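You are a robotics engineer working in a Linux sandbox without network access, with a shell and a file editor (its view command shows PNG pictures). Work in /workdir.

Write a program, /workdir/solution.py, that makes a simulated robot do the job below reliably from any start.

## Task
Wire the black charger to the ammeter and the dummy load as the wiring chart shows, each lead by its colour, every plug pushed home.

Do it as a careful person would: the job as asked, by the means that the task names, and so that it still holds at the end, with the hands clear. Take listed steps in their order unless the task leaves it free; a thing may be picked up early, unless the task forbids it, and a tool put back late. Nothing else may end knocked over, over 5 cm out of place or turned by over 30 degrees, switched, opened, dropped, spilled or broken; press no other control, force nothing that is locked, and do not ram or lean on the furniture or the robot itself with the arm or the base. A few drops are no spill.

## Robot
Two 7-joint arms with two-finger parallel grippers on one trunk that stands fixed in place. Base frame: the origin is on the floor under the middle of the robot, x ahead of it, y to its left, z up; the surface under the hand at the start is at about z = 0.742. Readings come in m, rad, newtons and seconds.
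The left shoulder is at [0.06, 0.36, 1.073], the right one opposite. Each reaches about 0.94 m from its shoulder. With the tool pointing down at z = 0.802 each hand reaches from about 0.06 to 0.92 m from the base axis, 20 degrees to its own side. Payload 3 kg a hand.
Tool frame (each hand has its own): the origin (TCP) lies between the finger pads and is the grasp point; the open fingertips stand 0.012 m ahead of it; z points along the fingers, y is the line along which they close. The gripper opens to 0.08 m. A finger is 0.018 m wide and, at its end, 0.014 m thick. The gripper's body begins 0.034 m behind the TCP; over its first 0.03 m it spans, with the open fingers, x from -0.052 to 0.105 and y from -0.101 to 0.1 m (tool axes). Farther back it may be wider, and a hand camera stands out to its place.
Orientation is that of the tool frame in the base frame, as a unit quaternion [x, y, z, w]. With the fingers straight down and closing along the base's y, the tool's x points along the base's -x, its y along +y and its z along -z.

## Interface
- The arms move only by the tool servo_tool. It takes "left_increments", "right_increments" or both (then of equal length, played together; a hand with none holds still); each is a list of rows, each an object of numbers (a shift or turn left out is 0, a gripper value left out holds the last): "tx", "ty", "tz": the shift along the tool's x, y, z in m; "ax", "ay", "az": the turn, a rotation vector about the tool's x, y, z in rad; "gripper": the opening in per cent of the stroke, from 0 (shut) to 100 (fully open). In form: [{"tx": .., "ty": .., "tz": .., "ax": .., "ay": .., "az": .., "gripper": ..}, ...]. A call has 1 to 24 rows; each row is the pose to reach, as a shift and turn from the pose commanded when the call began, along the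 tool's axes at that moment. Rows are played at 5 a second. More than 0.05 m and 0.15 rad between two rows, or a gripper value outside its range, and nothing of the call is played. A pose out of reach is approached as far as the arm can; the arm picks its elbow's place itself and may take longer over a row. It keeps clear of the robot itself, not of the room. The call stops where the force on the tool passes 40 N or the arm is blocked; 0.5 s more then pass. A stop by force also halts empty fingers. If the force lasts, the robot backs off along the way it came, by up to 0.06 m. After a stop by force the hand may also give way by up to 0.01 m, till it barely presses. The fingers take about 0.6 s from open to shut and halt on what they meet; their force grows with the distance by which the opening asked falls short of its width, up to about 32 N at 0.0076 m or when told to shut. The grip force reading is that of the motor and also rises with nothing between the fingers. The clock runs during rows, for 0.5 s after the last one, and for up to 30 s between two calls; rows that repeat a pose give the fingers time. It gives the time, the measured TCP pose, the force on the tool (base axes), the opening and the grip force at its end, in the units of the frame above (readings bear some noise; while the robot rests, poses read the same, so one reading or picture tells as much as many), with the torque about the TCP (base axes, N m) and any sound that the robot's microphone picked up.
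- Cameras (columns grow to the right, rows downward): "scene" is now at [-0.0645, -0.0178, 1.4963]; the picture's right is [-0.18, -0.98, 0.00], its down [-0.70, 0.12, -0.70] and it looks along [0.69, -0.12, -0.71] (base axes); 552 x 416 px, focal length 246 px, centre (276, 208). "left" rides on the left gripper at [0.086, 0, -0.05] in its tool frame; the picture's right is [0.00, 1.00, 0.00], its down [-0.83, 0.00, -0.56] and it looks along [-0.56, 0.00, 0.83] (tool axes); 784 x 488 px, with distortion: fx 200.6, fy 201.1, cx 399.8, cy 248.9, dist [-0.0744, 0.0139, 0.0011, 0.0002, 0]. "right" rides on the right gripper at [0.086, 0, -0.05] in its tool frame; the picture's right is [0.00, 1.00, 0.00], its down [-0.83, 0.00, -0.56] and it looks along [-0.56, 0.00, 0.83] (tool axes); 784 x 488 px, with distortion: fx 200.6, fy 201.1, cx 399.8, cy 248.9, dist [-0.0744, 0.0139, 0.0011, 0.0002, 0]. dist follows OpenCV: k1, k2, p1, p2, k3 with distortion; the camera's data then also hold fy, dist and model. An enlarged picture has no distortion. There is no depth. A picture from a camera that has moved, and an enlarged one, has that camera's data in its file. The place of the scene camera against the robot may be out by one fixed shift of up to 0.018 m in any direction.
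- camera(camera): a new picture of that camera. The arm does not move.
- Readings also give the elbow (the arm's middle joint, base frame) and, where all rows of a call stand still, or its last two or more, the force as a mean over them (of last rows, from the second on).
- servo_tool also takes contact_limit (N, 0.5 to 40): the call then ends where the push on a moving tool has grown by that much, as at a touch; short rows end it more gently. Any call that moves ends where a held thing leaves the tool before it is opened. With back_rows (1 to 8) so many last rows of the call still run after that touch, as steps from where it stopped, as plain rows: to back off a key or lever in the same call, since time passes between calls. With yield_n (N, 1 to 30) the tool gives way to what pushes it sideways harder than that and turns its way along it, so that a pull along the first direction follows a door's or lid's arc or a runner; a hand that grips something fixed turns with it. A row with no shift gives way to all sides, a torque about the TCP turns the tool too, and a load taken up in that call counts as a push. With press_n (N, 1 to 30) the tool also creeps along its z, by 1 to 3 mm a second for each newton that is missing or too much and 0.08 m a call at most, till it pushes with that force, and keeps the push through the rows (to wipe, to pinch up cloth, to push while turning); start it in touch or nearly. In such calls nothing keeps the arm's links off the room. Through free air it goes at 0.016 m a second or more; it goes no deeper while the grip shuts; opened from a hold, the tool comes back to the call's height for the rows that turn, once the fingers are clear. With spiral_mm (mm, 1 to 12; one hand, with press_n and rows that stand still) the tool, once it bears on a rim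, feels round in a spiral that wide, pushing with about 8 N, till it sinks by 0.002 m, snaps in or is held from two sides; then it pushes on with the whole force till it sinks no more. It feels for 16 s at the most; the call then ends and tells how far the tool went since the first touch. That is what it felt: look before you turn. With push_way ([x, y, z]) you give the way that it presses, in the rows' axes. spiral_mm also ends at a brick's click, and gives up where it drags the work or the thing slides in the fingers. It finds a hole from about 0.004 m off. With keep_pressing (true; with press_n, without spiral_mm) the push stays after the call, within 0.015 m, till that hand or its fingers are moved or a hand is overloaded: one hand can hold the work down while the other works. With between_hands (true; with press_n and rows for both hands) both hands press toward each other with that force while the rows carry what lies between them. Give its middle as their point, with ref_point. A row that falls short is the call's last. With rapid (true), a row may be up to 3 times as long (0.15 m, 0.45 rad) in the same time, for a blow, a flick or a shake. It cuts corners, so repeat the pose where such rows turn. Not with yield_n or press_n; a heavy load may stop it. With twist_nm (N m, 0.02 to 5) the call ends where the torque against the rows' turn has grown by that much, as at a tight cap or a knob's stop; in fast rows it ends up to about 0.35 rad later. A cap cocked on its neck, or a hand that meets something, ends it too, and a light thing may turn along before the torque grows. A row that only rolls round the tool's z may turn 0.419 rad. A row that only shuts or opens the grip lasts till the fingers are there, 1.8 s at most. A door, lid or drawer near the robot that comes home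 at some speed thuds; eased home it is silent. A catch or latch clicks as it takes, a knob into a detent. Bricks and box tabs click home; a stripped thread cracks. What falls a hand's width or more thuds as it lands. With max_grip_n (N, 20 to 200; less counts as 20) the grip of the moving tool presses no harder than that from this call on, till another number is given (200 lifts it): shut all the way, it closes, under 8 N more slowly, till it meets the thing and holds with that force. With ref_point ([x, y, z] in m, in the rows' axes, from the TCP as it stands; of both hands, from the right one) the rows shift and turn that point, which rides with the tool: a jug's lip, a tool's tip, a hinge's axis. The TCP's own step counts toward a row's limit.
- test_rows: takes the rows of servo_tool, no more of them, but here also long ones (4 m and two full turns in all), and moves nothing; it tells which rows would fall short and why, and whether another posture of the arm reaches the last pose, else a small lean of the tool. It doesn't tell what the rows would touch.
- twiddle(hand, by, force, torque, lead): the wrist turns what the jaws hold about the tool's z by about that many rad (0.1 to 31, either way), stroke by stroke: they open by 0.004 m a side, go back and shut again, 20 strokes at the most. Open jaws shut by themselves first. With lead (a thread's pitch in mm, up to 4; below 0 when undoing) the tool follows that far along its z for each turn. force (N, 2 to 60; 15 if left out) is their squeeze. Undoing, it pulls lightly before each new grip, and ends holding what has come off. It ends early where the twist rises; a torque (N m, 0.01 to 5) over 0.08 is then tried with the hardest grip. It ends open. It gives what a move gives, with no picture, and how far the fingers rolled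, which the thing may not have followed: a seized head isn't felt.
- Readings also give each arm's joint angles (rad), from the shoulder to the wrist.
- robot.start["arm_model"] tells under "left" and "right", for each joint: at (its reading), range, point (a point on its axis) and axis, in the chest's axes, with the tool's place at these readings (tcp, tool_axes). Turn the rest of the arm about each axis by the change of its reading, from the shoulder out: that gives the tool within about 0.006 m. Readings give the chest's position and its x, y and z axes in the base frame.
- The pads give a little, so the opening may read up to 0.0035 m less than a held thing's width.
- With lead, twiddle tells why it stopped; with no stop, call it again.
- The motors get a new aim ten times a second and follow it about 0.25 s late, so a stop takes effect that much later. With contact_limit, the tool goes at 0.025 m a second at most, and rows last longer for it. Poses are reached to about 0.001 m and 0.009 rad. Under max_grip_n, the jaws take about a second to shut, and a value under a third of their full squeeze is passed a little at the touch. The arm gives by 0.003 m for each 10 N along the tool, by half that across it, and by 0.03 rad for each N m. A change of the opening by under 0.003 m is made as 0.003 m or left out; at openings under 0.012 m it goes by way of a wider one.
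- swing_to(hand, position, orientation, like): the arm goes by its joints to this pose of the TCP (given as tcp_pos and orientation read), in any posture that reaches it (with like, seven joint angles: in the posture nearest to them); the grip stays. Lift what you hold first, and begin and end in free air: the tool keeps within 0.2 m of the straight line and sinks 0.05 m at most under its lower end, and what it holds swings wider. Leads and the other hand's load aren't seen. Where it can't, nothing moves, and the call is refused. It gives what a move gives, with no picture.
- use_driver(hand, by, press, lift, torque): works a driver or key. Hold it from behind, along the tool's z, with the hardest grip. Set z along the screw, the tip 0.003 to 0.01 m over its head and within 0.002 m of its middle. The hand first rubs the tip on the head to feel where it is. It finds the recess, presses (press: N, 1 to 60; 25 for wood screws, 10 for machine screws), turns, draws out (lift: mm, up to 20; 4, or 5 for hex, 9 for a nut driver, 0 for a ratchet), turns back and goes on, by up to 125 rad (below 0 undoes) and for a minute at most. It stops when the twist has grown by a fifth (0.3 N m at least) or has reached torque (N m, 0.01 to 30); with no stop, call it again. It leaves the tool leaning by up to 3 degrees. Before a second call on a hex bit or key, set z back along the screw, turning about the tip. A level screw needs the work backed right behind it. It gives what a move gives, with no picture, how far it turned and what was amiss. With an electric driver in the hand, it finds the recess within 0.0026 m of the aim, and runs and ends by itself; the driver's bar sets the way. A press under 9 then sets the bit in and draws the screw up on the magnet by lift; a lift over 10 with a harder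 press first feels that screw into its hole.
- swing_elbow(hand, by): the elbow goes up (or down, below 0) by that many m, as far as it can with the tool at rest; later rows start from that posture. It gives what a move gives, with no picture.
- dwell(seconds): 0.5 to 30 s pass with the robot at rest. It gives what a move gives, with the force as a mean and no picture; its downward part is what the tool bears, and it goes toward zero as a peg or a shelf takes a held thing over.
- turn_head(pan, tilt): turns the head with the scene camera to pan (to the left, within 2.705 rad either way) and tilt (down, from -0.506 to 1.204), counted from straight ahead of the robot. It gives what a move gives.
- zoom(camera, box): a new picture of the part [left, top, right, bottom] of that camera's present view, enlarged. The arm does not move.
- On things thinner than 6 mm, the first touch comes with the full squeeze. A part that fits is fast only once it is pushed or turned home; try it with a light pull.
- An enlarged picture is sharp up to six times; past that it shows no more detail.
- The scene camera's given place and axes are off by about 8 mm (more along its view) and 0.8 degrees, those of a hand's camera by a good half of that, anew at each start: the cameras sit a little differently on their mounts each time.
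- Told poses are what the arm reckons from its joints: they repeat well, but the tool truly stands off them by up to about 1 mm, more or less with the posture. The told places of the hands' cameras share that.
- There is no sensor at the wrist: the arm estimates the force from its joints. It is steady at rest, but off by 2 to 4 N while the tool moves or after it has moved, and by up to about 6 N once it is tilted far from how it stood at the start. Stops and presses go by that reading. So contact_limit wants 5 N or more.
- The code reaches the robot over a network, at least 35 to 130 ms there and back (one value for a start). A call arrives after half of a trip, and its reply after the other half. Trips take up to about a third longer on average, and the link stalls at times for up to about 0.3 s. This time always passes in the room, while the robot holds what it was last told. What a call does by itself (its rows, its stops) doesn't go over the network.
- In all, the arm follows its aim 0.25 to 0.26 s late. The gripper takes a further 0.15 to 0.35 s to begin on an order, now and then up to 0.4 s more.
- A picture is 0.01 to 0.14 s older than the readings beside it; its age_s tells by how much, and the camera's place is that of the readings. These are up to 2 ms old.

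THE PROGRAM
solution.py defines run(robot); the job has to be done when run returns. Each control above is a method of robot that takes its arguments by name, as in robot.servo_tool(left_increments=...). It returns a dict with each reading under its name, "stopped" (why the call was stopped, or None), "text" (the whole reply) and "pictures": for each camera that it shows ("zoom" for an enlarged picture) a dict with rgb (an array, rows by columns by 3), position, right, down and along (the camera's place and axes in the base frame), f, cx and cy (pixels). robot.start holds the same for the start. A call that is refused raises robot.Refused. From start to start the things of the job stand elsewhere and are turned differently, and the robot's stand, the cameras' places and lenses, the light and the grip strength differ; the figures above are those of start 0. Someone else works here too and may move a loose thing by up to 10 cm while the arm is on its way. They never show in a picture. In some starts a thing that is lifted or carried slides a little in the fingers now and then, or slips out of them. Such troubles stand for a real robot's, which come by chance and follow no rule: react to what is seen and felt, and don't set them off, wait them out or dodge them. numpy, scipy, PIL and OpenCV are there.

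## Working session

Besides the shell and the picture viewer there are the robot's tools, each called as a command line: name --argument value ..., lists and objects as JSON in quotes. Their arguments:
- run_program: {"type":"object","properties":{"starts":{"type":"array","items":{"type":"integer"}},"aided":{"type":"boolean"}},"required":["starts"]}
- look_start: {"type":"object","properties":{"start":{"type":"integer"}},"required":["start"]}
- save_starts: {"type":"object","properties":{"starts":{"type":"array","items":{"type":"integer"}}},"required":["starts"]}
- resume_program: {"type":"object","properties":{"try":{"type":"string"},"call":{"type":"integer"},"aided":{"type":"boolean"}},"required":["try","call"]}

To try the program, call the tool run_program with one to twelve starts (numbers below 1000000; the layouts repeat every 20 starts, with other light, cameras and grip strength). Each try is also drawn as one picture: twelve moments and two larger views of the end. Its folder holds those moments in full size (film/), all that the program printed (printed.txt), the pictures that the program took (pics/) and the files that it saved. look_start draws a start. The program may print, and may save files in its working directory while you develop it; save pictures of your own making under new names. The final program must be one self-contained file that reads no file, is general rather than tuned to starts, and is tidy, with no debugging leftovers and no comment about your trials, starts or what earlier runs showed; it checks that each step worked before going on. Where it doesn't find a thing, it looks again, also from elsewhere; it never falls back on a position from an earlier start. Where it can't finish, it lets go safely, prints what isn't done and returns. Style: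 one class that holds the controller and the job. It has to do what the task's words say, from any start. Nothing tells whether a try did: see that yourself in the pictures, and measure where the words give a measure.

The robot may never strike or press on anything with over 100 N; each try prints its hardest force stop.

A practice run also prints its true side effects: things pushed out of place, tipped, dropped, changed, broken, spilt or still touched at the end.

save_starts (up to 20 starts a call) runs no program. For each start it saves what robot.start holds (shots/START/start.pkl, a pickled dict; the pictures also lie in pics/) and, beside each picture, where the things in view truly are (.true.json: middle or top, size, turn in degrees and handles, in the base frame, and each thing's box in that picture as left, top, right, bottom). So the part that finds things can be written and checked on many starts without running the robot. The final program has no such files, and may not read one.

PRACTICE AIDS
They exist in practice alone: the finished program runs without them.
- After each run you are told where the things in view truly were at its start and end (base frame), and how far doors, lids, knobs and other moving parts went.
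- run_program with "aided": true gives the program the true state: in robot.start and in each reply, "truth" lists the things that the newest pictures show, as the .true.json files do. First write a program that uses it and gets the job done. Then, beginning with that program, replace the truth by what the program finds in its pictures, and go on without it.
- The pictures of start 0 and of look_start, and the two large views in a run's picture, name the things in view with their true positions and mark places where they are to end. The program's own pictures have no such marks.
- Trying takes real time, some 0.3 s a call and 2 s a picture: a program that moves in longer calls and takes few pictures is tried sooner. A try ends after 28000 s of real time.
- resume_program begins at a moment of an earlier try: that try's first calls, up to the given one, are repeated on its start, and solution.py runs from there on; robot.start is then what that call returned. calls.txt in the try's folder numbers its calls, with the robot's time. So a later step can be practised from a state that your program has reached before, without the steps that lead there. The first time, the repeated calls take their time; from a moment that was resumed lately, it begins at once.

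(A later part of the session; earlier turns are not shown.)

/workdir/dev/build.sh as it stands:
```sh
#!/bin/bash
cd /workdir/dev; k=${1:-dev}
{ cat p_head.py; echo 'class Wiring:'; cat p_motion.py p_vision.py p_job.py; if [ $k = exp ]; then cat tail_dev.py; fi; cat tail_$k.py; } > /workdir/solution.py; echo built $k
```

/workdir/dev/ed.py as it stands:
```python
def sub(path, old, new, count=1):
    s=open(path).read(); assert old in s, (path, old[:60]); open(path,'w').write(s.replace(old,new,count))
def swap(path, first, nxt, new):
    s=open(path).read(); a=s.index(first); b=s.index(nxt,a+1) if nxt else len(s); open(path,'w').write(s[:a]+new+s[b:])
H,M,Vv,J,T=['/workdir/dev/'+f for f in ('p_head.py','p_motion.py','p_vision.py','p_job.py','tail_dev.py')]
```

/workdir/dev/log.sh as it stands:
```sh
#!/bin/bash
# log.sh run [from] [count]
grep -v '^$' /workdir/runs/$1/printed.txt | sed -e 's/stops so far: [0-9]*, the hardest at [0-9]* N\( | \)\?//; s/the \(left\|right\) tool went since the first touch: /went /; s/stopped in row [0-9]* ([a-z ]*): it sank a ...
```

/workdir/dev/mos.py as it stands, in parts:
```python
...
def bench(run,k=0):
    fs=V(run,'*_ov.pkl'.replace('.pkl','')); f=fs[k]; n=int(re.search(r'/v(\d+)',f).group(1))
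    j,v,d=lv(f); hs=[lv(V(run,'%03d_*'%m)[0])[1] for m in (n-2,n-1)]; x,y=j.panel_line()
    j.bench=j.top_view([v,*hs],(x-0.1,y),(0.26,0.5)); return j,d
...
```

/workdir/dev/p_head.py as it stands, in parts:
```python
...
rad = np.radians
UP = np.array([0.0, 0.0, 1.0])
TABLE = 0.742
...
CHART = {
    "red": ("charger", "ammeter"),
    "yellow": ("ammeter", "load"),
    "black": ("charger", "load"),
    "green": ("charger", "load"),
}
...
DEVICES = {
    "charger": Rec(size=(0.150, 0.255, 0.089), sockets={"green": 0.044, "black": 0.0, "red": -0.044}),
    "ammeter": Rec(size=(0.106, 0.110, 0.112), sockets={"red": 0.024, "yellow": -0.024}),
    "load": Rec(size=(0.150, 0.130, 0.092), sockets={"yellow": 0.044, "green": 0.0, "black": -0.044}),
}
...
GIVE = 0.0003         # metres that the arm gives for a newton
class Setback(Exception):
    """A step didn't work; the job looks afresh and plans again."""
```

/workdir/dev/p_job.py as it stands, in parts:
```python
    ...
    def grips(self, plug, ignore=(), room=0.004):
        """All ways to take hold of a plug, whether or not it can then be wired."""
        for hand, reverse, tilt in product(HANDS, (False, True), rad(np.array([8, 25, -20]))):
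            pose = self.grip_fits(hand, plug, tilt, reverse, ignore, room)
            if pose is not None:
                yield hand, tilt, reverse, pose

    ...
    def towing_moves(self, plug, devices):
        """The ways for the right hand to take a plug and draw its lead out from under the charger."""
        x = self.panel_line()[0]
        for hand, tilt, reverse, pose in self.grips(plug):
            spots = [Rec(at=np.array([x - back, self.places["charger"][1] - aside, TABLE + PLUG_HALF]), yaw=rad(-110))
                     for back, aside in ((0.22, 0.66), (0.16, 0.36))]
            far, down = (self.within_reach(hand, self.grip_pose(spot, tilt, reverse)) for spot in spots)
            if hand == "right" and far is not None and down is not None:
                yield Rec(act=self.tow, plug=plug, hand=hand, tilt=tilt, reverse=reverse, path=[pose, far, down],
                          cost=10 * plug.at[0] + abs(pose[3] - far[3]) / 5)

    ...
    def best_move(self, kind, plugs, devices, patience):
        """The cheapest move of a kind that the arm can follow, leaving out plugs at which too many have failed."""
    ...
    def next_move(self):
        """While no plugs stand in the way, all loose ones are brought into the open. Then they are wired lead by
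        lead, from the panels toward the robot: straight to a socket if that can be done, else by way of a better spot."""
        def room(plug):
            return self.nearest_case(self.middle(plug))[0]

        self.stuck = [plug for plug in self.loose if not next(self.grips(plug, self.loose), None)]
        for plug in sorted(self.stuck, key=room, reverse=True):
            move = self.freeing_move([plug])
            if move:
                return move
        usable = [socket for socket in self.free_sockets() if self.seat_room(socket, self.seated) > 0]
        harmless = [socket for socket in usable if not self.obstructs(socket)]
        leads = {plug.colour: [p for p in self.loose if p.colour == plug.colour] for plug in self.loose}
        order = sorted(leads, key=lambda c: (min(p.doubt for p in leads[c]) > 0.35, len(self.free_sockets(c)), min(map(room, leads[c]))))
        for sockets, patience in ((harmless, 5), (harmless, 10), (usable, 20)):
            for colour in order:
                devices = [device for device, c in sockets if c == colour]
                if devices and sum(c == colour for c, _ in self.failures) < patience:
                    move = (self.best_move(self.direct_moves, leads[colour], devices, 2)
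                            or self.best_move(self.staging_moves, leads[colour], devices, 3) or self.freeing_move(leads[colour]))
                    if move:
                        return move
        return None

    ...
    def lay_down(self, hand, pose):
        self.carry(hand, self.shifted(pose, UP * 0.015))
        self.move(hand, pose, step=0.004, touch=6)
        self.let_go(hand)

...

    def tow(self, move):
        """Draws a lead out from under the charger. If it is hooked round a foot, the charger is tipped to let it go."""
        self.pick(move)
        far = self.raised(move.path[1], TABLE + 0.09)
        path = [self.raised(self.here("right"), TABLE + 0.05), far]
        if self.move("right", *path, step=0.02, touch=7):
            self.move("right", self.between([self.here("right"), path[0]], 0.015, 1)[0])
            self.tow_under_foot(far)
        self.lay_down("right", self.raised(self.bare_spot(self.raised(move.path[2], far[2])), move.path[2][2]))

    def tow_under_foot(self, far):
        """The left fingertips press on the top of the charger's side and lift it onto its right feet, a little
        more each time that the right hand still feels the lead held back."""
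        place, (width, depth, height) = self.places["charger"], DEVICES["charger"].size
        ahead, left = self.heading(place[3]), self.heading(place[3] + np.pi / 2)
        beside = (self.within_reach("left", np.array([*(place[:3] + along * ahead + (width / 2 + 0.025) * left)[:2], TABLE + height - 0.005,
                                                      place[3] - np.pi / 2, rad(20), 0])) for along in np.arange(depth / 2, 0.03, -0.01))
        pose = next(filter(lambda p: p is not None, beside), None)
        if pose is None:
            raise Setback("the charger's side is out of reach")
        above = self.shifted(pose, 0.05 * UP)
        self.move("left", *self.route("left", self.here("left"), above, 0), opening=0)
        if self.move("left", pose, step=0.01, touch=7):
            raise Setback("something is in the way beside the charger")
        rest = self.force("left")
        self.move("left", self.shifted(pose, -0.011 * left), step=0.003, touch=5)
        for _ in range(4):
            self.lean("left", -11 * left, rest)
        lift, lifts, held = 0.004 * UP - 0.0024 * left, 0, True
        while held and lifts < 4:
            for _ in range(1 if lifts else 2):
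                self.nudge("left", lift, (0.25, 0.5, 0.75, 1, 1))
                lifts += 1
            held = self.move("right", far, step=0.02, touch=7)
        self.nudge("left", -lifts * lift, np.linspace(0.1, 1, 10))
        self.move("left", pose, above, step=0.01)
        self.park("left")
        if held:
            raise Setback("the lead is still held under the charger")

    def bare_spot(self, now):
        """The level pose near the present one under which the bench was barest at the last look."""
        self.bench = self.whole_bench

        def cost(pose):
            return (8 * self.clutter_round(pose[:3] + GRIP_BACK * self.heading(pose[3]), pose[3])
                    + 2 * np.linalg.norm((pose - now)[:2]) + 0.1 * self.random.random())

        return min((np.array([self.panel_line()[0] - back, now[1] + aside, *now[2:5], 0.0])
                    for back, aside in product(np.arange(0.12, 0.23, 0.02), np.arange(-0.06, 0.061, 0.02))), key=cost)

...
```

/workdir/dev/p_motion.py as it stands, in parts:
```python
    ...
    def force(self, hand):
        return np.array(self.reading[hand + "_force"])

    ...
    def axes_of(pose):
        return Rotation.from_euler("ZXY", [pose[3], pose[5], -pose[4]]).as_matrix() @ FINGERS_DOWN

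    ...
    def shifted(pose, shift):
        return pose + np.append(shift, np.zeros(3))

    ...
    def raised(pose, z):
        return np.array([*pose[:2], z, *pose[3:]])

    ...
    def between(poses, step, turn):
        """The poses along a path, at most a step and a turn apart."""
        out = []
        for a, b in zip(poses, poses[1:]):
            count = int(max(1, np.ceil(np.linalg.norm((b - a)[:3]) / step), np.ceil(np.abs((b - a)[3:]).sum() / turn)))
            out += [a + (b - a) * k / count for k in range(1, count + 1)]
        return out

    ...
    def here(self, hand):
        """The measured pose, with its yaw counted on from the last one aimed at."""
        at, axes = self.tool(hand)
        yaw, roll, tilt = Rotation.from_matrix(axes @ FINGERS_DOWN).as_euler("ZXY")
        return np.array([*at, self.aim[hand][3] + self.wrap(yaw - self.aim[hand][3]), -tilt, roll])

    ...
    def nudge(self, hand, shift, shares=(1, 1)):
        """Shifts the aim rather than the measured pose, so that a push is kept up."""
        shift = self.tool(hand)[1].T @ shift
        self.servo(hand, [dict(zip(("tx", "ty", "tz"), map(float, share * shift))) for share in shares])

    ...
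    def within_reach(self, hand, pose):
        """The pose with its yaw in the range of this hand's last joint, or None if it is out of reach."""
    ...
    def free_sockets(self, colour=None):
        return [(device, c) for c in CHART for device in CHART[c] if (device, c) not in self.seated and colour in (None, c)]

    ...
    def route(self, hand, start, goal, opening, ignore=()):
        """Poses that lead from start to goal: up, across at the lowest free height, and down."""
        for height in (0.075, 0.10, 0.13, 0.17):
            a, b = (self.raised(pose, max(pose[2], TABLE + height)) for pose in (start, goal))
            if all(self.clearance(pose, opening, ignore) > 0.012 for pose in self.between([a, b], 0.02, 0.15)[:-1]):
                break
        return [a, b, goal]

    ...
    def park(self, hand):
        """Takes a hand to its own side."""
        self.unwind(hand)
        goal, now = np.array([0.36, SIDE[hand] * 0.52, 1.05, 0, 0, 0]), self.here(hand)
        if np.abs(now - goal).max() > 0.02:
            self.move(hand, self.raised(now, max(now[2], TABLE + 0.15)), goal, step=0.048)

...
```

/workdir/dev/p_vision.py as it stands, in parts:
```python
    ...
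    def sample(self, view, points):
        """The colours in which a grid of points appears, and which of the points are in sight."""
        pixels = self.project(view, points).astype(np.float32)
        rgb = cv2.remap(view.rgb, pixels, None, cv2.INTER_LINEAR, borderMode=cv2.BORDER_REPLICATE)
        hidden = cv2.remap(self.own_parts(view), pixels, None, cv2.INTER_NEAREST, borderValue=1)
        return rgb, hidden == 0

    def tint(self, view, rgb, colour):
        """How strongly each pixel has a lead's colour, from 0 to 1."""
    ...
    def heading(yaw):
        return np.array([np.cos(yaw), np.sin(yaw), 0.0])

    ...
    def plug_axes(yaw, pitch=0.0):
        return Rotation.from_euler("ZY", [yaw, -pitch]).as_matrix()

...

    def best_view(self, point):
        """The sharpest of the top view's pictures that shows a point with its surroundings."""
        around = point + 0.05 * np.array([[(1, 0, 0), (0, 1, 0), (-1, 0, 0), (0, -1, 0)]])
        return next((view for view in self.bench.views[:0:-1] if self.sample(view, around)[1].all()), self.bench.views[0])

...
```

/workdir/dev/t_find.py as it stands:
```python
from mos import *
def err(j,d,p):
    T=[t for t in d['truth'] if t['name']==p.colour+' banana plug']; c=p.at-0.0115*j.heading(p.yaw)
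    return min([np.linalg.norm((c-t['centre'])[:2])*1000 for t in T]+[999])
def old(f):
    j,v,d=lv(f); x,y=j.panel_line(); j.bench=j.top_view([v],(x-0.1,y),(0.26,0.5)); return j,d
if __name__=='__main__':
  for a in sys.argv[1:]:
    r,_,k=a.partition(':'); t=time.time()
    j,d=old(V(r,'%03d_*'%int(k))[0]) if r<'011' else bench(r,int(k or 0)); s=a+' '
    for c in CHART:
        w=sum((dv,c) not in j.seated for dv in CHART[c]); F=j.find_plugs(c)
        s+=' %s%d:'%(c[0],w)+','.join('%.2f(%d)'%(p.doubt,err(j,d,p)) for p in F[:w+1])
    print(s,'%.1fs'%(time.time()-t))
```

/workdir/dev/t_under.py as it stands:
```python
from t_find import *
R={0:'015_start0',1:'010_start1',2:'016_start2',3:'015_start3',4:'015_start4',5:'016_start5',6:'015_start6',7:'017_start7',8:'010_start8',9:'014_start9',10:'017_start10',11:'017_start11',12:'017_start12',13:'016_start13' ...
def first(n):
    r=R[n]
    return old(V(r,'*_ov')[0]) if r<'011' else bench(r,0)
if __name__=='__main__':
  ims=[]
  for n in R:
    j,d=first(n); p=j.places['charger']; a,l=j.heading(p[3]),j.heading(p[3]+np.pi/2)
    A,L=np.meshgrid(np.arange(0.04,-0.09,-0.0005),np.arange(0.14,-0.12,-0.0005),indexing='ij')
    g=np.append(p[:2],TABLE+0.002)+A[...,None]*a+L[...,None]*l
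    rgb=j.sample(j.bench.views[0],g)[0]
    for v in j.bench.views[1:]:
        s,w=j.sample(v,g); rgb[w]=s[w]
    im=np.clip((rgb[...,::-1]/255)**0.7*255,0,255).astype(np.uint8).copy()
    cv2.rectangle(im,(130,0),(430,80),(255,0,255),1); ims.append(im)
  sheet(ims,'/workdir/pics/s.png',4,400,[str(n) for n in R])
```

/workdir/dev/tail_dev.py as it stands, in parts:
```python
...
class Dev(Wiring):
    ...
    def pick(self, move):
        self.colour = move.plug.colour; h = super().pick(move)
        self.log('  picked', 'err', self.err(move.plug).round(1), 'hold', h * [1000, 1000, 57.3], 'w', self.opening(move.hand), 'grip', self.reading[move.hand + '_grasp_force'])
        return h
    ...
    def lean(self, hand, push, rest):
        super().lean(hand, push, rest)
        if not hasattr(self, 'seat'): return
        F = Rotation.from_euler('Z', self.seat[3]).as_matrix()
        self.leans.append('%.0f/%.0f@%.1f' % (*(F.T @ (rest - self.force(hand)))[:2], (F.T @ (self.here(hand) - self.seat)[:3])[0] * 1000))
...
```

View /workdir/pics/s.png

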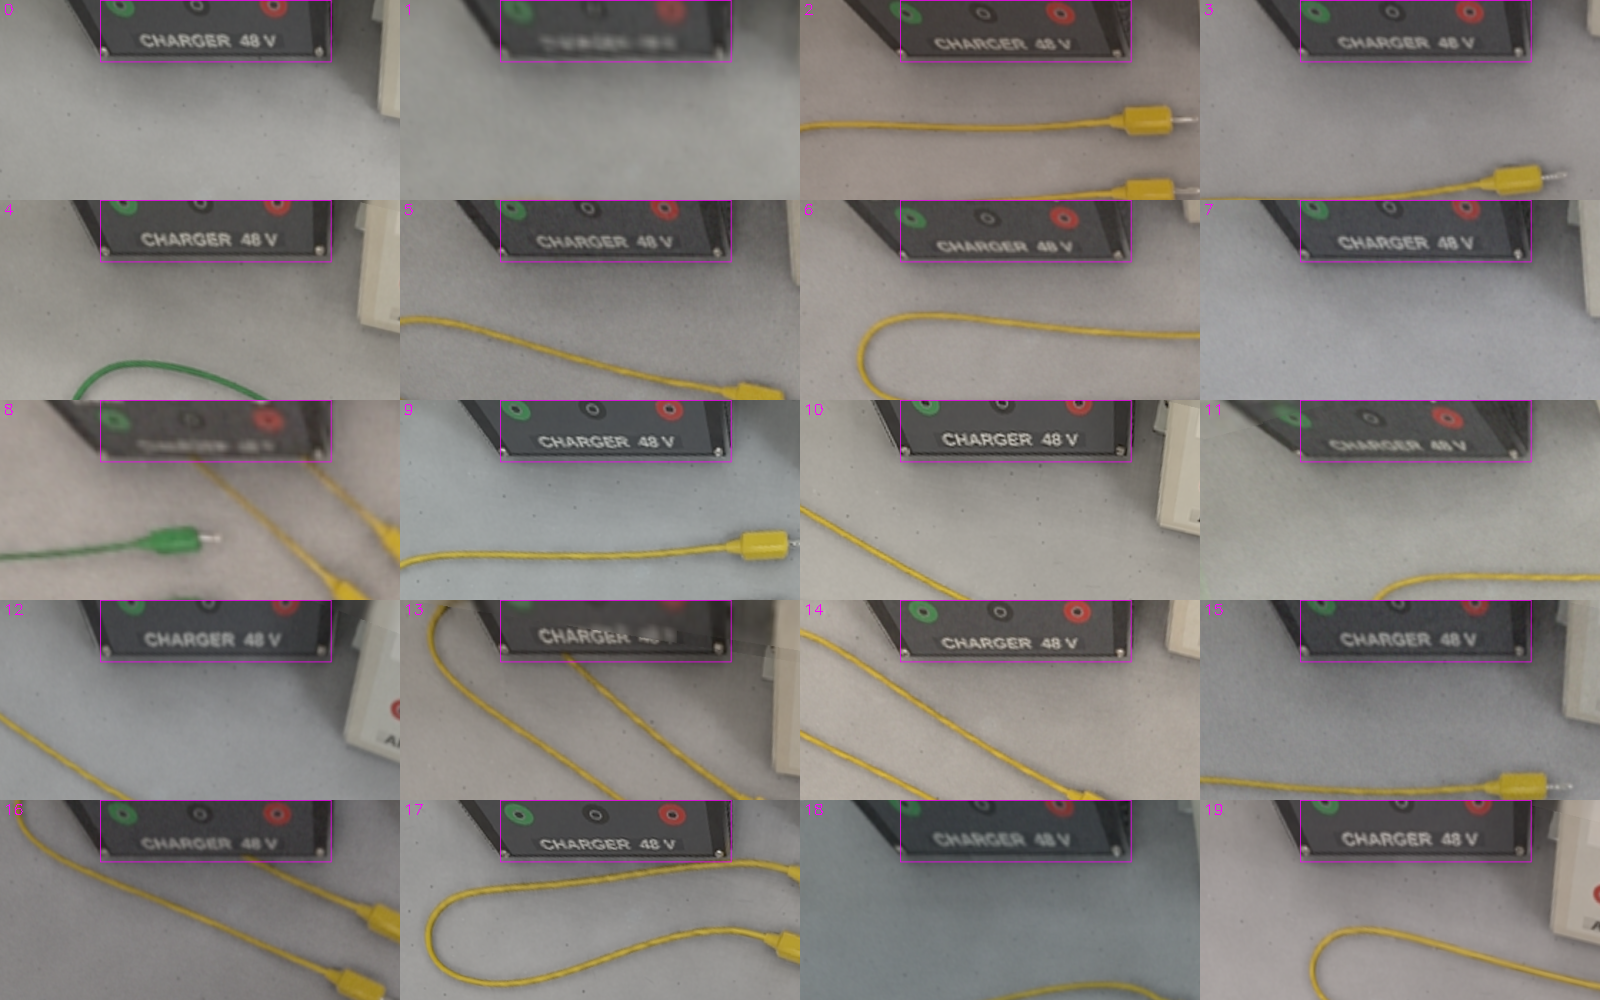

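```bash
cd /workdir/dev; python3 - <<'E'
from ed import *
swap(J,'    def tow(self, move):','    def bare_spot(self, now):','''    def tow(self, move):
        """Draws a lead out from under the charger, which is tipped meanwhile, as the lead may be hooked round a foot."""
        self.pick(move)
        self.failures.append((move.plug.colour, move.plug.at))
        far = self.raised(move.path[1], TABLE + 0.08)
        self.move("right", self.between([self.raised(self.here("right"), far[2]), far], 0.05, np.inf)[0], step=0.02, touch=6)
        way_back = self.tip_charger()
        try:
            held = self.move("right", far, step=0.02, touch=7)
        finally:
            self.move("left", way_back[0], step=0.002)
            self.move("left", *way_back[1:], step=0.01)
            self.park("left")
        if held:
            raise Setback("the lead is still held under the charger")
        self.lay_down("right", self.bare_spot(move.path[2]))

    def tip_charger(self):
        """The left fingertips press on the top of the charger's side and lift it onto its right feet.
        Gives the poses that set it down again and lead away from it."""
        place, (width, depth, height) = self.places["charger"], DEVICES["charger"].size
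        ahead, left = self.heading(place[3]), self.heading(place[3] + np.pi / 2)
        points = (place[:3] + along * ahead + (width / 2 + 0.025) * left for along in np.arange(depth / 2, 0.03, -0.01))
        poses = (self.within_reach("left", np.array([*point[:2], TABLE + height - 0.005, place[3] - np.pi / 2, rad(20), 0])) for point in points)
        beside = next((pose for pose in poses if pose is not None), None)
        if beside is None:
            raise Setback("the charger's side is out of reach")
        above = self.shifted(beside, 0.05 * UP)
        self.move("left", *self.route("left", self.here("left"), above, 0), opening=0)
        if self.move("left", beside, step=0.01, touch=7):
            self.move("left", above)
            raise Setback("something is in the way beside the charger")
        self.move("left", self.shifted(beside, -0.008 * left), step=0.003, touch=5)
        rest = self.force("left")
        for _ in range(10):
            if (self.force("left") - rest) @ left < 7:
                self.lean("left", -10 * left, rest)
        low = self.here("left")
        for _ in range(7):
            if self.here("left")[2] < low[2] + 0.009:
                surplus = (self.force("left") - rest) @ left - 10
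                self.nudge("left", 0.003 * UP + (surplus * GIVE / 2 - 0.0018) * left, (0.35, 0.7, 1, 1))
        return low, beside, above

''')
sub(J,"for back, aside in ((0.22, 0.66), (0.16, 0.36))]","for back, aside in ((0.2, 0.6), (0.16, 0.38))]")
sub(J,'''        self.stuck = [plug for plug in self.loose if not next(self.grips(plug, self.loose), None)]
''','''        for colour in filter(self.runs_under_charger, CHART):
            move = self.best_move(self.towing_moves, [plug for plug in self.loose if plug.colour == colour], None, 3)
            if move and sum(c == colour for c, _ in self.failures) < 8:
                return move
        self.stuck = [plug for plug in self.loose if not next(self.grips(plug, self.loose), None)]
''')
sub(Vv,'''    def best_view(self, point):''','''    def runs_under_charger(self, colour):
        """Whether a loose lead meets the charger's front edge between its feet. Black wouldn't show there."""
        if colour == "black" or len(self.free_sockets(colour)) < 2:
            return False
        place = self.places["charger"]
        edge = np.append(place[:2], TABLE + 0.002)
        grid = edge + np.mgrid[-0.004:-0.0005:0.001, -0.06:0.06:0.001, 0:1][..., 0].transpose(1, 2, 0) @ self.plug_axes(place[3]).T
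        view = self.best_view(edge)
        rgb, seen = self.sample(view, grid)
        shows = ((self.tint(view, rgb, colour) > 0.3) & seen).any(0)
        return np.trim_zeros(~shows).size - (~shows).sum() >= 3

    def best_view(self, point):''')
E
cd ..; dev/build.sh dev; cd dev; cat > t_under2.py <<'E'
from t_under import *
for n in R:
    j,d=first(n); print(n,[c for c in CHART if j.runs_under_charger(c)],end='; ')
print()
for r in sorted(set(R.values())):
    if r<'011': continue
    s=''
    for k in range(min(len(V(r,'*_ov')),14)):
        j,d=bench(r,k); s+=''.join(c[0] for c in CHART if j.runs_under_charger(c)) or '.'
    print(r,s)
E
python3 t_under2.py
```

```text
built dev
0 []; 1 []; 2 []; 3 []; 4 []; 5 []; 6 []; 7 []; 8 ['yellow']; 9 []; 10 []; 11 []; 12 []; 13 ['yellow']; 14 []; 15 []; 16 ['yellow']; 17 []; 18 []; 19 []; 
014_start9 ..............
015_start0 ..............
015_start3 ..............
015_start4 ..............
015_start6 ..............
016_start13 yyyyyy........
016_start17 ..............
016_start2 ..............
016_start5 ..............
017_start10 ...........
017_start11 ..............
017_start12 ..............
017_start7 ..............
018_start14 ..............
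018_start15 ..............
018_start16 yyyy..........
018_start18 ..............
018_start19 ..............
```

```bash
cd /workdir/dev; python3 - <<'E'
from ed import *
sub(J,'''        self.move("left", self.shifted(beside, -0.008 * left), step=0.003, touch=5)
        rest = self.force("left")
''','''        rest = self.force("left")
        self.move("left", self.shifted(beside, -0.012 * left), step=0.003, touch=5)
''')
E
cd ..; dev/build.sh exp
```

```text
built exp
```

resume_program --try "018_start16" --call 65 --aided true

```text
start 16: the program ran to its end; ended at 196 s after 64 calls; force stops 0; side effects: wr yellow lead a is still touched; picture: runs/023_start16/film.png
truly, at the start (base frame, m): red test lead middle [0.438, -0.224, 0.743]; red banana plug middle [0.486, -0.081, 0.748], turned -166.0 degrees; red banana plug middle [0.526, -0.102, 0.748], turned -168.0 degrees; black test lead middle [0.636, -0.234, 0.744]; black banana plug middle [0.636, -0.111, 0.748], turned -62.0 degrees; black banana plug middle [0.677, -0.091, 0.748], turned -71.0 degrees; yellow test lead middle [0.645, 0.176, 0.744]; yellow banana plug middle [0.603, 0.031, 0.748], turned -97.0 degrees; yellow banana plug middle [0.649, 0.025, 0.748], turned -98.0 degrees; green test lead middle [0.419, 0.211, 0.741]; green banana plug middle [0.486, 0.076, 0.748], turned -48.0 degrees; green banana plug middle [0.523, 0.103, 0.748], turned 19.0 degrees; tested charger middle [0.776, 0.192, 0.786], turned -72.0 degrees; nut spinner middle [0.599, 0.362, 0.757], turned 0.0 degrees; blue bus bar middle [0.529, 0.455, 0.755], turned 93.0 degrees; red bus bar middle [0.594, 0.455, 0.755], turned -87.0 degrees
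truly, at the end (base frame, m): red test lead middle [0.438, -0.224, 0.743]; red banana plug middle [0.486, -0.081, 0.748], turned -166.0 degrees; red banana plug middle [0.526, -0.102, 0.748], turned -168.0 degrees; black test lead middle [0.52, -0.314, 0.744]; black banana plug middle [0.548, -0.184, 0.748], turned -117.0 degrees; black banana plug middle [0.598, -0.179, 0.748], turned -41.0 degrees; yellow test lead middle [0.619, 0.086, 0.765]; yellow banana plug middle [0.54, -0.124, 0.811], turned 1.0 degrees; yellow banana plug middle [0.633, 0.053, 0.748], turned -149.0 degrees; green test lead middle [0.419, 0.211, 0.741]; green banana plug middle [0.486, 0.076, 0.748], turned -48.0 degrees; green banana plug middle [0.523, 0.103, 0.748], turned 19.0 degrees; brown return box left side middle [0.576, -0.449, 0.741], turned to 0.0 degrees (shut 90.0, open 0.0); brown return box left front ear middle [0.507, -0.449, 0.741], turned to -0.0 degrees (shut 90.0, open 0.0); brown return box left back ear middle [0.643, -0.449, 0.741], turned to 0.0 degrees (shut 90.0, open 0.0); blue bus bar middle [0.529, 0.455, 0.755], turned 93.0 degrees
truly, parts that move: brown return box inner wall turns from 90 (shut) to 0 (open) degrees: 0 at the start, 0 to 0 on the way, 0 at the end; brown return box wall top turns from 90 (shut) to 0 (open) degrees: -0 at the start, -0 to -0 on the way, -0 at the end; brown return box front wall turns from 90 (shut) to 0 (open) degrees: -0 at the start, -0 to -0 on the way, -0 at the end; brown return box left front ear turns from 90 (shut) to 0 (open) degrees: -0 at the start, -0 to -0 on the way, -0 at the end; brown return box left side turns from 90 (shut) to 0 (open) degrees: 0 at the start, 0 to 0 on the way, 0 at the end; brown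 return box left back ear turns from 90 (shut) to 0 (open) degrees: 0 at the start, 0 to 0 on the way, 0 at the end












































































































































































































































































































































































































































































































































































































































































































































































































































































































































































































































































































































































































































































































































































































































































































































































































































































































































































































































































































































































































































































































































































































































































































































































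



















































































































































































































end
```

```bash
cd /workdir; X=zzz W=220 dev/log.sh 023_start16 | tail -60
```

```text
[ 131.4] look 0 r(0.532,-0.091,62|0.04 e1) r(0.491,-0.070,61|0.06 e0) y(0.648,0.016,-97|0.06 e2) y(0.532,0.018,-119|0.06 e3) b(0.602,-0.167,68|0.09 e2) b(0.550,-0.171,85|0.15 e1) g(0.494,0.069,-53|0.05 e3) g(0.531,0.095,
[array([0.5383, 0.0295, 0.7596, 1.0604, 0.1396, 0. ]), array([ 0.5092, -0.4358, 0.7596, 1.2217, 0.1396, 0. ]), array([ 0.5492, -0.2158, 0.7596, 1.2217, 0.1396, 0. ])]
[ 145.3] landing 0.000 clutter 0.00
move right False [0.5364 0.0282 0.7595] [-0.6 0.2 0.8] [('y', [0.536, 0.026, 0.748], -121, 90), ('y', [0.649, 0.025, 0.748], -74, 90), ('t', [0.776, 0.192, 0.786], -72, 0)]
[ 155.4] picked err [-0.3 0.8] hold [-13.09 -11. 8.137] w 0.0122 grip 34.1
move right False [0.5568 0.0243 0.8216] [-0.5 1.3 0.1] [('y', [0.556, 0.023, 0.811], -30, 90), ('y', [0.649, 0.025, 0.748], -175, 90), ('t', [0.776, 0.192, 0.786], -72, 0)]
move left False [0.7456 0.2871 0.8258] [ 2.4 -1. 1.6] [('y', [0.556, 0.023, 0.811], -30, 90), ('y', [0.649, 0.025, 0.748], -175, 90), ('t', [0.776, 0.192, 0.786], -72, 0)]
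move left False [0.7494 0.2756 0.8268] [1.5 0.1 0.3] [('y', [0.556, 0.023, 0.811], -30, 90), ('y', [0.649, 0.025, 0.748], -174, 90), ('t', [0.776, 0.192, 0.786], -72, 0)]
nudge [0.7505 0.2755 0.8258] [0.3 2.9 1.3] [('t', [0.776, 0.192, 0.786], -72, 0)]
nudge [0.7506 0.2755 0.8258] [-0.7 5.8 1.3] [('t', [0.776, 0.192, 0.786], -72, 0)]
nudge [0.7506 0.2756 0.8292] [-1.7 8.8 -0.4] [('t', [0.776, 0.192, 0.786], -72, 0)]
nudge [0.751 0.2754 0.8318] [-3.2 11.9 -0.7] [('t', [0.776, 0.192, 0.786], -72, 0)]
nudge [0.7514 0.2758 0.8347] [-3.8 13.5 -0.5] [('t', [0.776, 0.192, 0.786], -72, 0)]
nudge [0.7511 0.2757 0.8374] [-3.9 14.8 -1.1] [('t', [0.776, 0.192, 0.786], -72, 0)]
[ 179.4] * TOUCH row 9
move right True [ 0.5413 -0.122 0.8218] [1.1 0.2 0.5] [('y', [0.54, -0.124, 0.811], -5, 90), ('y', [0.633, 0.053, 0.748], -149, 90), ('t', [0.776, 0.187, 0.786], -70, 0), ('y', [0.54, -0.123, 0.811], -3, 90)]
Traceback (most recent call last):
 File "solution.py", line 1608, in run
 try: f(robot)
 File "solution.py", line 1629, in run
 mv.act(mv)
 File "solution.py", line 1406, in tow
 raise Setback("the lead is still held under the charger")
<run_path>.Setback: the lead is still held under the charger
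end
```

```bash
cd /workdir/dev; python3 - <<'E'
from ed import *
swap(J,'''        """The left fingertips press on the top''','''        if beside is None:''','''        """A finger pad of the open left hand presses on the top of the charger's side and lifts it onto its
        right feet. Gives the poses that set it down again and lead away from it."""
        place, (width, depth, height) = self.places["charger"], DEVICES["charger"].size
        ahead, left = self.heading(place[3]), self.heading(place[3] + np.pi / 2)
        corner = np.array([*place[:2], TABLE + height - 0.012, place[3], 0, rad(-16)])
        corner = self.shifted(corner, (width / 2 + 0.015) * left - self.axes_of(corner) @ [0, 0.04, 0.012])
        poses = (self.within_reach("left", self.shifted(corner, along * ahead)) for along in np.arange(depth / 2, 0.03, -0.01))
        beside = next((pose for pose in poses if pose is not None), None)
''')
sub(J,'''self.route("left", self.here("left"), above, 0), opening=0)''','''self.route("left", self.here("left"), above, 0.08), opening=0.08)''')
E
cd ..; dev/build.sh exp
```

```text
built exp
```

resume_program --try "018_start16" --call 65 --aided true

```text
start 16: the program ran to its end; ended at 197 s after 72 calls; force stops 0; side effects: wr yellow lead a is still touched; picture: runs/024_start16/film.png
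truly, at the start (base frame, m): red test lead middle [0.438, -0.224, 0.743]; red banana plug middle [0.486, -0.081, 0.748], turned -166.0 degrees; red banana plug middle [0.526, -0.102, 0.748], turned -168.0 degrees; black test lead middle [0.636, -0.234, 0.744]; black banana plug middle [0.636, -0.111, 0.748], turned -62.0 degrees; black banana plug middle [0.677, -0.091, 0.748], turned -71.0 degrees; yellow test lead middle [0.645, 0.176, 0.744]; yellow banana plug middle [0.603, 0.031, 0.748], turned -97.0 degrees; yellow banana plug middle [0.649, 0.025, 0.748], turned -98.0 degrees; green test lead middle [0.419, 0.211, 0.741]; green banana plug middle [0.486, 0.076, 0.748], turned -48.0 degrees; green banana plug middle [0.523, 0.103, 0.748], turned 19.0 degrees; tested charger middle [0.776, 0.192, 0.786], turned -72.0 degrees; nut spinner middle [0.599, 0.362, 0.757], turned 0.0 degrees; blue bus bar middle [0.529, 0.455, 0.755], turned 93.0 degrees; red bus bar middle [0.594, 0.455, 0.755], turned -87.0 degrees
truly, at the end (base frame, m): red test lead middle [0.438, -0.224, 0.743]; red banana plug middle [0.486, -0.081, 0.748], turned -166.0 degrees; red banana plug middle [0.526, -0.102, 0.748], turned -168.0 degrees; black test lead middle [0.52, -0.314, 0.744]; black banana plug middle [0.548, -0.184, 0.748], turned -117.0 degrees; black banana plug middle [0.598, -0.179, 0.748], turned -41.0 degrees; yellow test lead middle [0.626, 0.082, 0.766]; yellow banana plug middle [0.541, -0.126, 0.81], turned -91.0 degrees; yellow banana plug middle [0.651, 0.038, 0.748], turned 161.0 degrees; green test lead middle [0.419, 0.211, 0.741]; green banana plug middle [0.486, 0.076, 0.748], turned -48.0 degrees; green banana plug middle [0.523, 0.103, 0.748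], turned 19.0 degrees; brown return box left side middle [0.576, -0.449, 0.741], turned to 0.0 degrees (shut 90.0, open 0.0); brown return box left front ear middle [0.507, -0.449, 0.741], turned to -0.0 degrees (shut 90.0, open 0.0); brown return box left back ear middle [0.643, -0.449, 0.741], turned to 0.0 degrees (shut 90.0, open 0.0); blue bus bar middle [0.529, 0.455, 0.755], turned 93.0 degrees
truly, parts that move: brown return box inner wall turns from 90 (shut) to 0 (open) degrees: 0 at the start, 0 to 0 on the way, 0 at the end; brown return box wall top turns from 90 (shut) to 0 (open) degrees: -0 at the start, -0 to -0 on the way, -0 at the end; brown return box front wall turns from 90 (shut) to 0 (open) degrees: -0 at the start, -0 to -0 on the way, -0 at the end; brown return box left front ear turns from 90 (shut) to 0 (open) degrees: -0 at the start, -0 to -0 on the way, -0 at the end; brown return box left side turns from 90 (shut) to 0 (open) degrees: 0 at the start, 0 to 0 on the way, 0 at the end; brown return box left back ear turns from 90 (shut) to 0 (open) degrees: 0 at the start, 0 to 0 on the way, 0 at the end

























































































































































































































































































































































































































































































































































































































































































































































































































































































































































































































































































































































































































































































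






































































































































































































































































































































































































































































































































































































































































































































































































































































































































































































































































































































































































































































































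end
```

```bash
cd /workdir; X=zzz W=220 dev/log.sh 024_start16 | tail -60
```

```text
[ 132] look 0 r(0.491,-0.070,61|0.04 e1) r(0.532,-0.091,61|0.05 e1) y(0.648,0.016,-97|0.05 e2) y(0.532,0.018,-119|0.06 e3) b(0.602,-0.167,68|0.09 e2) b(0.550,-0.171,84|0.17 e2) g(0.494,0.069,-53|0.05 e3) g(0.531,0.095,-5
[array([0.5384, 0.0296, 0.7596, 1.0616, 0.1396, 0. ]), array([ 0.5092, -0.4359, 0.7596, 1.2217, 0.1396, 0. ]), array([ 0.5492, -0.2159, 0.7596, 1.2217, 0.1396, 0. ])]
[ 144.9] landing 0.000 clutter 0.00
move right False [0.5362 0.0281 0.76 ] [-1. 0.1 1.2] [('y', [0.536, 0.026, 0.748], -121, 90), ('y', [0.649, 0.025, 0.748], -74, 90), ('t', [0.776, 0.192, 0.786], -72, 0)]
[ 155.2] picked err [-0.3 0.9] hold [-12.9317 -11.6 7.9654] w 0.0122 grip 34.3
move right False [0.5566 0.0252 0.8219] [-0.3 1.8 0.1] [('y', [0.556, 0.024, 0.81], -95, 91), ('y', [0.649, 0.025, 0.748], -172, 90), ('t', [0.776, 0.192, 0.786], -72, 0)]
move left False [0.7598 0.2448 0.8411] [ 1.7 -0.7 2.3] [('y', [0.556, 0.024, 0.81], -96, 91), ('y', [0.649, 0.025, 0.748], -171, 90), ('t', [0.776, 0.192, 0.786], -72, 0)]
move left False [0.7631 0.2321 0.8418] [1.9 0.6 1.2] [('y', [0.556, 0.024, 0.81], -97, 91), ('y', [0.649, 0.025, 0.748], -171, 90), ('t', [0.776, 0.192, 0.786], -72, 0)]
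nudge [0.764 0.2299 0.841 ] [1.6 1.4 2. ] [('t', [0.776, 0.192, 0.786], -72, 0)]
nudge [0.7644 0.2298 0.8408] [-1.2 3.9 1.8] [('t', [0.776, 0.192, 0.786], -72, 0)]
nudge [0.7647 0.2297 0.8409] [-3.4 7. 2.6] [('t', [0.776, 0.192, 0.786], -72, 0)]
nudge [0.7647 0.2297 0.8409] [-3. 10.3 -2.2] [('t', [0.776, 0.192, 0.786], -72, 0)]
nudge [0.7648 0.2298 0.8434] [-3. 11.2 -4. ] [('t', [0.776, 0.192, 0.786], -72, 0)]
nudge [0.7653 0.2291 0.8469] [-3.5 12.8 -4.4] [('t', [0.776, 0.191, 0.787], -72, 1)]
nudge [0.7657 0.2278 0.8492] [-3.7 12.5 -4.8] [('t', [0.776, 0.191, 0.788], -72, 1)]
nudge [0.7661 0.2272 0.8527] [-1.4 12.8 -4.6] [('t', [0.776, 0.19, 0.788], -72, 2)]
[ 181.4] * TOUCH row 9
move right True [ 0.542 -0.125 0.8224] [ 1.9 3.4 -0.7] [('y', [0.541, -0.126, 0.811], -89, 91), ('y', [0.651, 0.038, 0.748], -115, 91), ('t', [0.776, 0.188, 0.787], -71, 1)]
Traceback (most recent call last):
 File "solution.py", line 1609, in run
 try: f(robot)
 File "solution.py", line 1630, in run
 mv.act(mv)
 File "solution.py", line 1406, in tow
 raise Setback("the lead is still held under the charger")
<run_path>.Setback: the lead is still held under the charger
end
```

```bash
cd /workdir/dev; python3 - <<'E'
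from ed import *
swap(J,'''        for _ in range(10):
            if (self.force("left") - rest) @ left < 7:''','''        return low, beside, above''','''        for _ in range(10):
            if (self.force("left") - rest) @ left < 10:
                self.lean("left", -14 * left, rest)
        low = self.here("left")
        for _ in range(8):
            if (low - self.here("left"))[:3] @ left < 0.0065:
                self.nudge("left", 0.0032 * UP - 0.002 * left, (0.35, 0.7, 1, 1))
''')
E
cd ..; dev/build.sh exp
```

```text
built exp
```

resume_program --try "018_start16" --call 65 --aided true

```text
start 16: the program ran to its end; ended at 228 s after 83 calls; force stops 0; side effects: none; picture: runs/025_start16/film.png
truly, at the start (base frame, m): red test lead middle [0.438, -0.224, 0.743]; red banana plug middle [0.486, -0.081, 0.748], turned -166.0 degrees; red banana plug middle [0.526, -0.102, 0.748], turned -168.0 degrees; black test lead middle [0.636, -0.234, 0.744]; black banana plug middle [0.636, -0.111, 0.748], turned -62.0 degrees; black banana plug middle [0.677, -0.091, 0.748], turned -71.0 degrees; yellow test lead middle [0.645, 0.176, 0.744]; yellow banana plug middle [0.603, 0.031, 0.748], turned -97.0 degrees; yellow banana plug middle [0.649, 0.025, 0.748], turned -98.0 degrees; green test lead middle [0.419, 0.211, 0.741]; green banana plug middle [0.486, 0.076, 0.748], turned -48.0 degrees; green banana plug middle [0.523, 0.103, 0.748], turned 19.0 degrees; tested charger middle [0.776, 0.192, 0.786], turned -72.0 degrees; nut spinner middle [0.599, 0.362, 0.757], turned 0.0 degrees; blue bus bar middle [0.529, 0.455, 0.755], turned 93.0 degrees; red bus bar middle [0.594, 0.455, 0.755], turned -87.0 degrees
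truly, at the end (base frame, m): red test lead middle [0.441, -0.227, 0.743]; red banana plug middle [0.512, -0.102, 0.748], turned 177.0 degrees; red banana plug middle [0.527, -0.102, 0.748], turned -135.0 degrees; black test lead middle [0.52, -0.314, 0.744]; black banana plug middle [0.548, -0.184, 0.748], turned -117.0 degrees; black banana plug middle [0.598, -0.179, 0.748], turned -45.0 degrees; yellow test lead middle [0.534, -0.121, 0.748]; yellow banana plug middle [0.584, -0.278, 0.749], turned 70.0 degrees; yellow banana plug middle [0.649, 0.018, 0.748], turned -3.0 degrees; green test lead middle [0.419, 0.211, 0.741]; green banana plug middle [0.486, 0.076, 0.748], turned -45.0 degrees; green banana plug middle [0.523, 0.103, 0.748], turned -104.0 degrees; blue bus bar middle [0.529, 0.455, 0.755], turned 93.0 degrees; red bus bar middle [0.594, 0.455, 0.755], turned -87.0 degrees; tested charger middle [0.777, 0.189, 0.786], turned -72.0 degrees; brown stud capacitor middle [0.529, 0.77, 0.79], turned -102.0 degrees
truly, parts that move: brown return box inner wall turns from 90 (shut) to 0 (open) degrees: 0 at the start, 0 to 0 on the way, 0 at the end; brown return box wall top turns from 90 (shut) to 0 (open) degrees: -0 at the start, -0 to -0 on the way, -0 at the end; brown return box front wall turns from 90 (shut) to 0 (open) degrees: -0 at the start, -0 to -0 on the way, -0 at the end; brown return box left front ear turns from 90 (shut) to 0 (open) degrees: -0 at the start, -0 to -0 on the way, -0 at the end; brown return box left side turns from 90 (shut) to 0 (open) degrees: 0 at the start, 0 to 0 on the way, 0 at the end; brown return box left back ear turns from 90 (shut) to 0 (open) degrees: 0 at the start, 0 to 0 on the way, 0 at the end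; brown return box left lid wing turns from 90 (shut) to 0 (open) degrees: 0 at the start, 0 to 0 on the way, 0 at the end





































































































































































































































































































































































































































































































































































































































































































































































































































































































































































































































































































































































































































































































































































































































































































































































































































































































































































































































































































































































































































































































































































































































































































































































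


























































































































































































































end
```

```bash
cd /workdir; X=zzz W=220 dev/log.sh 025_start16 | tail -60
```

```text
[ 131.3] look 0 r(0.532,-0.091,62|0.05 e1) r(0.491,-0.070,61|0.05 e1) y(0.648,0.016,-97|0.06 e2) y(0.532,0.018,-119|0.06 e3) b(0.602,-0.167,68|0.09 e2) b(0.550,-0.171,85|0.17 e2) g(0.494,0.069,-53|0.05 e3) g(0.531,0.095,
[array([0.5383, 0.0295, 0.7596, 1.0614, 0.1396, 0. ]), array([ 0.5092, -0.4358, 0.7596, 1.2217, 0.1396, 0. ]), array([ 0.5492, -0.2158, 0.7596, 1.2217, 0.1396, 0. ])]
[ 144.6] landing 0.000 clutter 0.00
move right False [0.5361 0.0286 0.7591] [-0.5 1.1 1.1] [('y', [0.536, 0.026, 0.748], -121, 90), ('y', [0.649, 0.025, 0.748], -74, 90), ('t', [0.776, 0.192, 0.786], -72, 0)]
[ 154.2] picked err [-0.5 1. ] hold [-13.232 -10.5 7.726] w 0.0122 grip 33.9
move right False [0.547 0.0052 0.8218] [-0.8 0.2 -0.2] [('y', [0.546, 0.004, 0.811], -77, 90), ('y', [0.649, 0.025, 0.748], -179, 90), ('t', [0.776, 0.192, 0.786], -72, 0)]
move left False [0.7601 0.245 0.842 ] [ 1.3 -0.4 2.1] [('y', [0.546, 0.004, 0.811], -79, 90), ('y', [0.649, 0.025, 0.748], -177, 90), ('t', [0.776, 0.192, 0.786], -72, 0)]
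move left False [0.7636 0.2322 0.8416] [1.7 0.5 0. ] [('y', [0.546, 0.004, 0.811], -80, 90), ('y', [0.649, 0.025, 0.748], -177, 90), ('t', [0.776, 0.192, 0.786], -72, 0)]
nudge [0.7645 0.2302 0.8408] [0.4 2.9 1.1] [('t', [0.776, 0.192, 0.786], -72, 0)]
nudge [0.7647 0.23 0.8406] [-4.6 8.5 1.7] [('t', [0.776, 0.192, 0.786], -72, 0)]
nudge [0.7648 0.23 0.8406] [-3.6 10.5 -2.8] [('t', [0.776, 0.192, 0.786], -72, 0)]
nudge [0.765 0.23 0.8426] [-3.5 13.6 -5.6] [('t', [0.776, 0.192, 0.786], -72, 0)]
nudge [0.7657 0.2281 0.8464] [-3. 14.2 -4.9] [('t', [0.776, 0.19, 0.788], -72, 1)]
nudge [0.7661 0.2265 0.8489] [-3.1 13.9 -5. ] [('t', [0.776, 0.19, 0.789], -72, 3)]
nudge [0.7674 0.2234 0.8529] [-3.9 13.3 -5.1] [('t', [0.777, 0.187, 0.79], -72, 4)]
move right False [ 0.5108 -0.4358 0.8215] [1.4 1. 1.3] [('y', [0.51, -0.437, 0.811], -63, 90), ('y', [0.649, 0.019, 0.748], -16, 90), ('t', [0.777, 0.187, 0.79], -72, 3)]
move right False [ 0.5851 -0.2755 0.7757] [ 0.5 -0.5 1.3] [('y', [0.584, -0.277, 0.765], -67, 90), ('y', [0.649, 0.018, 0.748], -2, 90)]
move right False [ 0.5848 -0.2761 0.7592] [ 0.3 -0.6 1.6] [('y', [0.584, -0.278, 0.749], -66, 90), ('y', [0.649, 0.018, 0.748], -5, 90)]
[ 227.8] look 0 r(0.530,-0.092,62|0.28 e2) y(0.579,-0.288,-112|0.04 e1) y(0.657,0.024,31|0.06 e2) b(0.548,-0.172,86|0.20 e1) b(0.601,-0.168,68|0.25 e1) g(0.492,0.069,-54|0.06 e2) g(0.529,0.095,-54|0.07 e1) [([0.777, 0.18
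end
```

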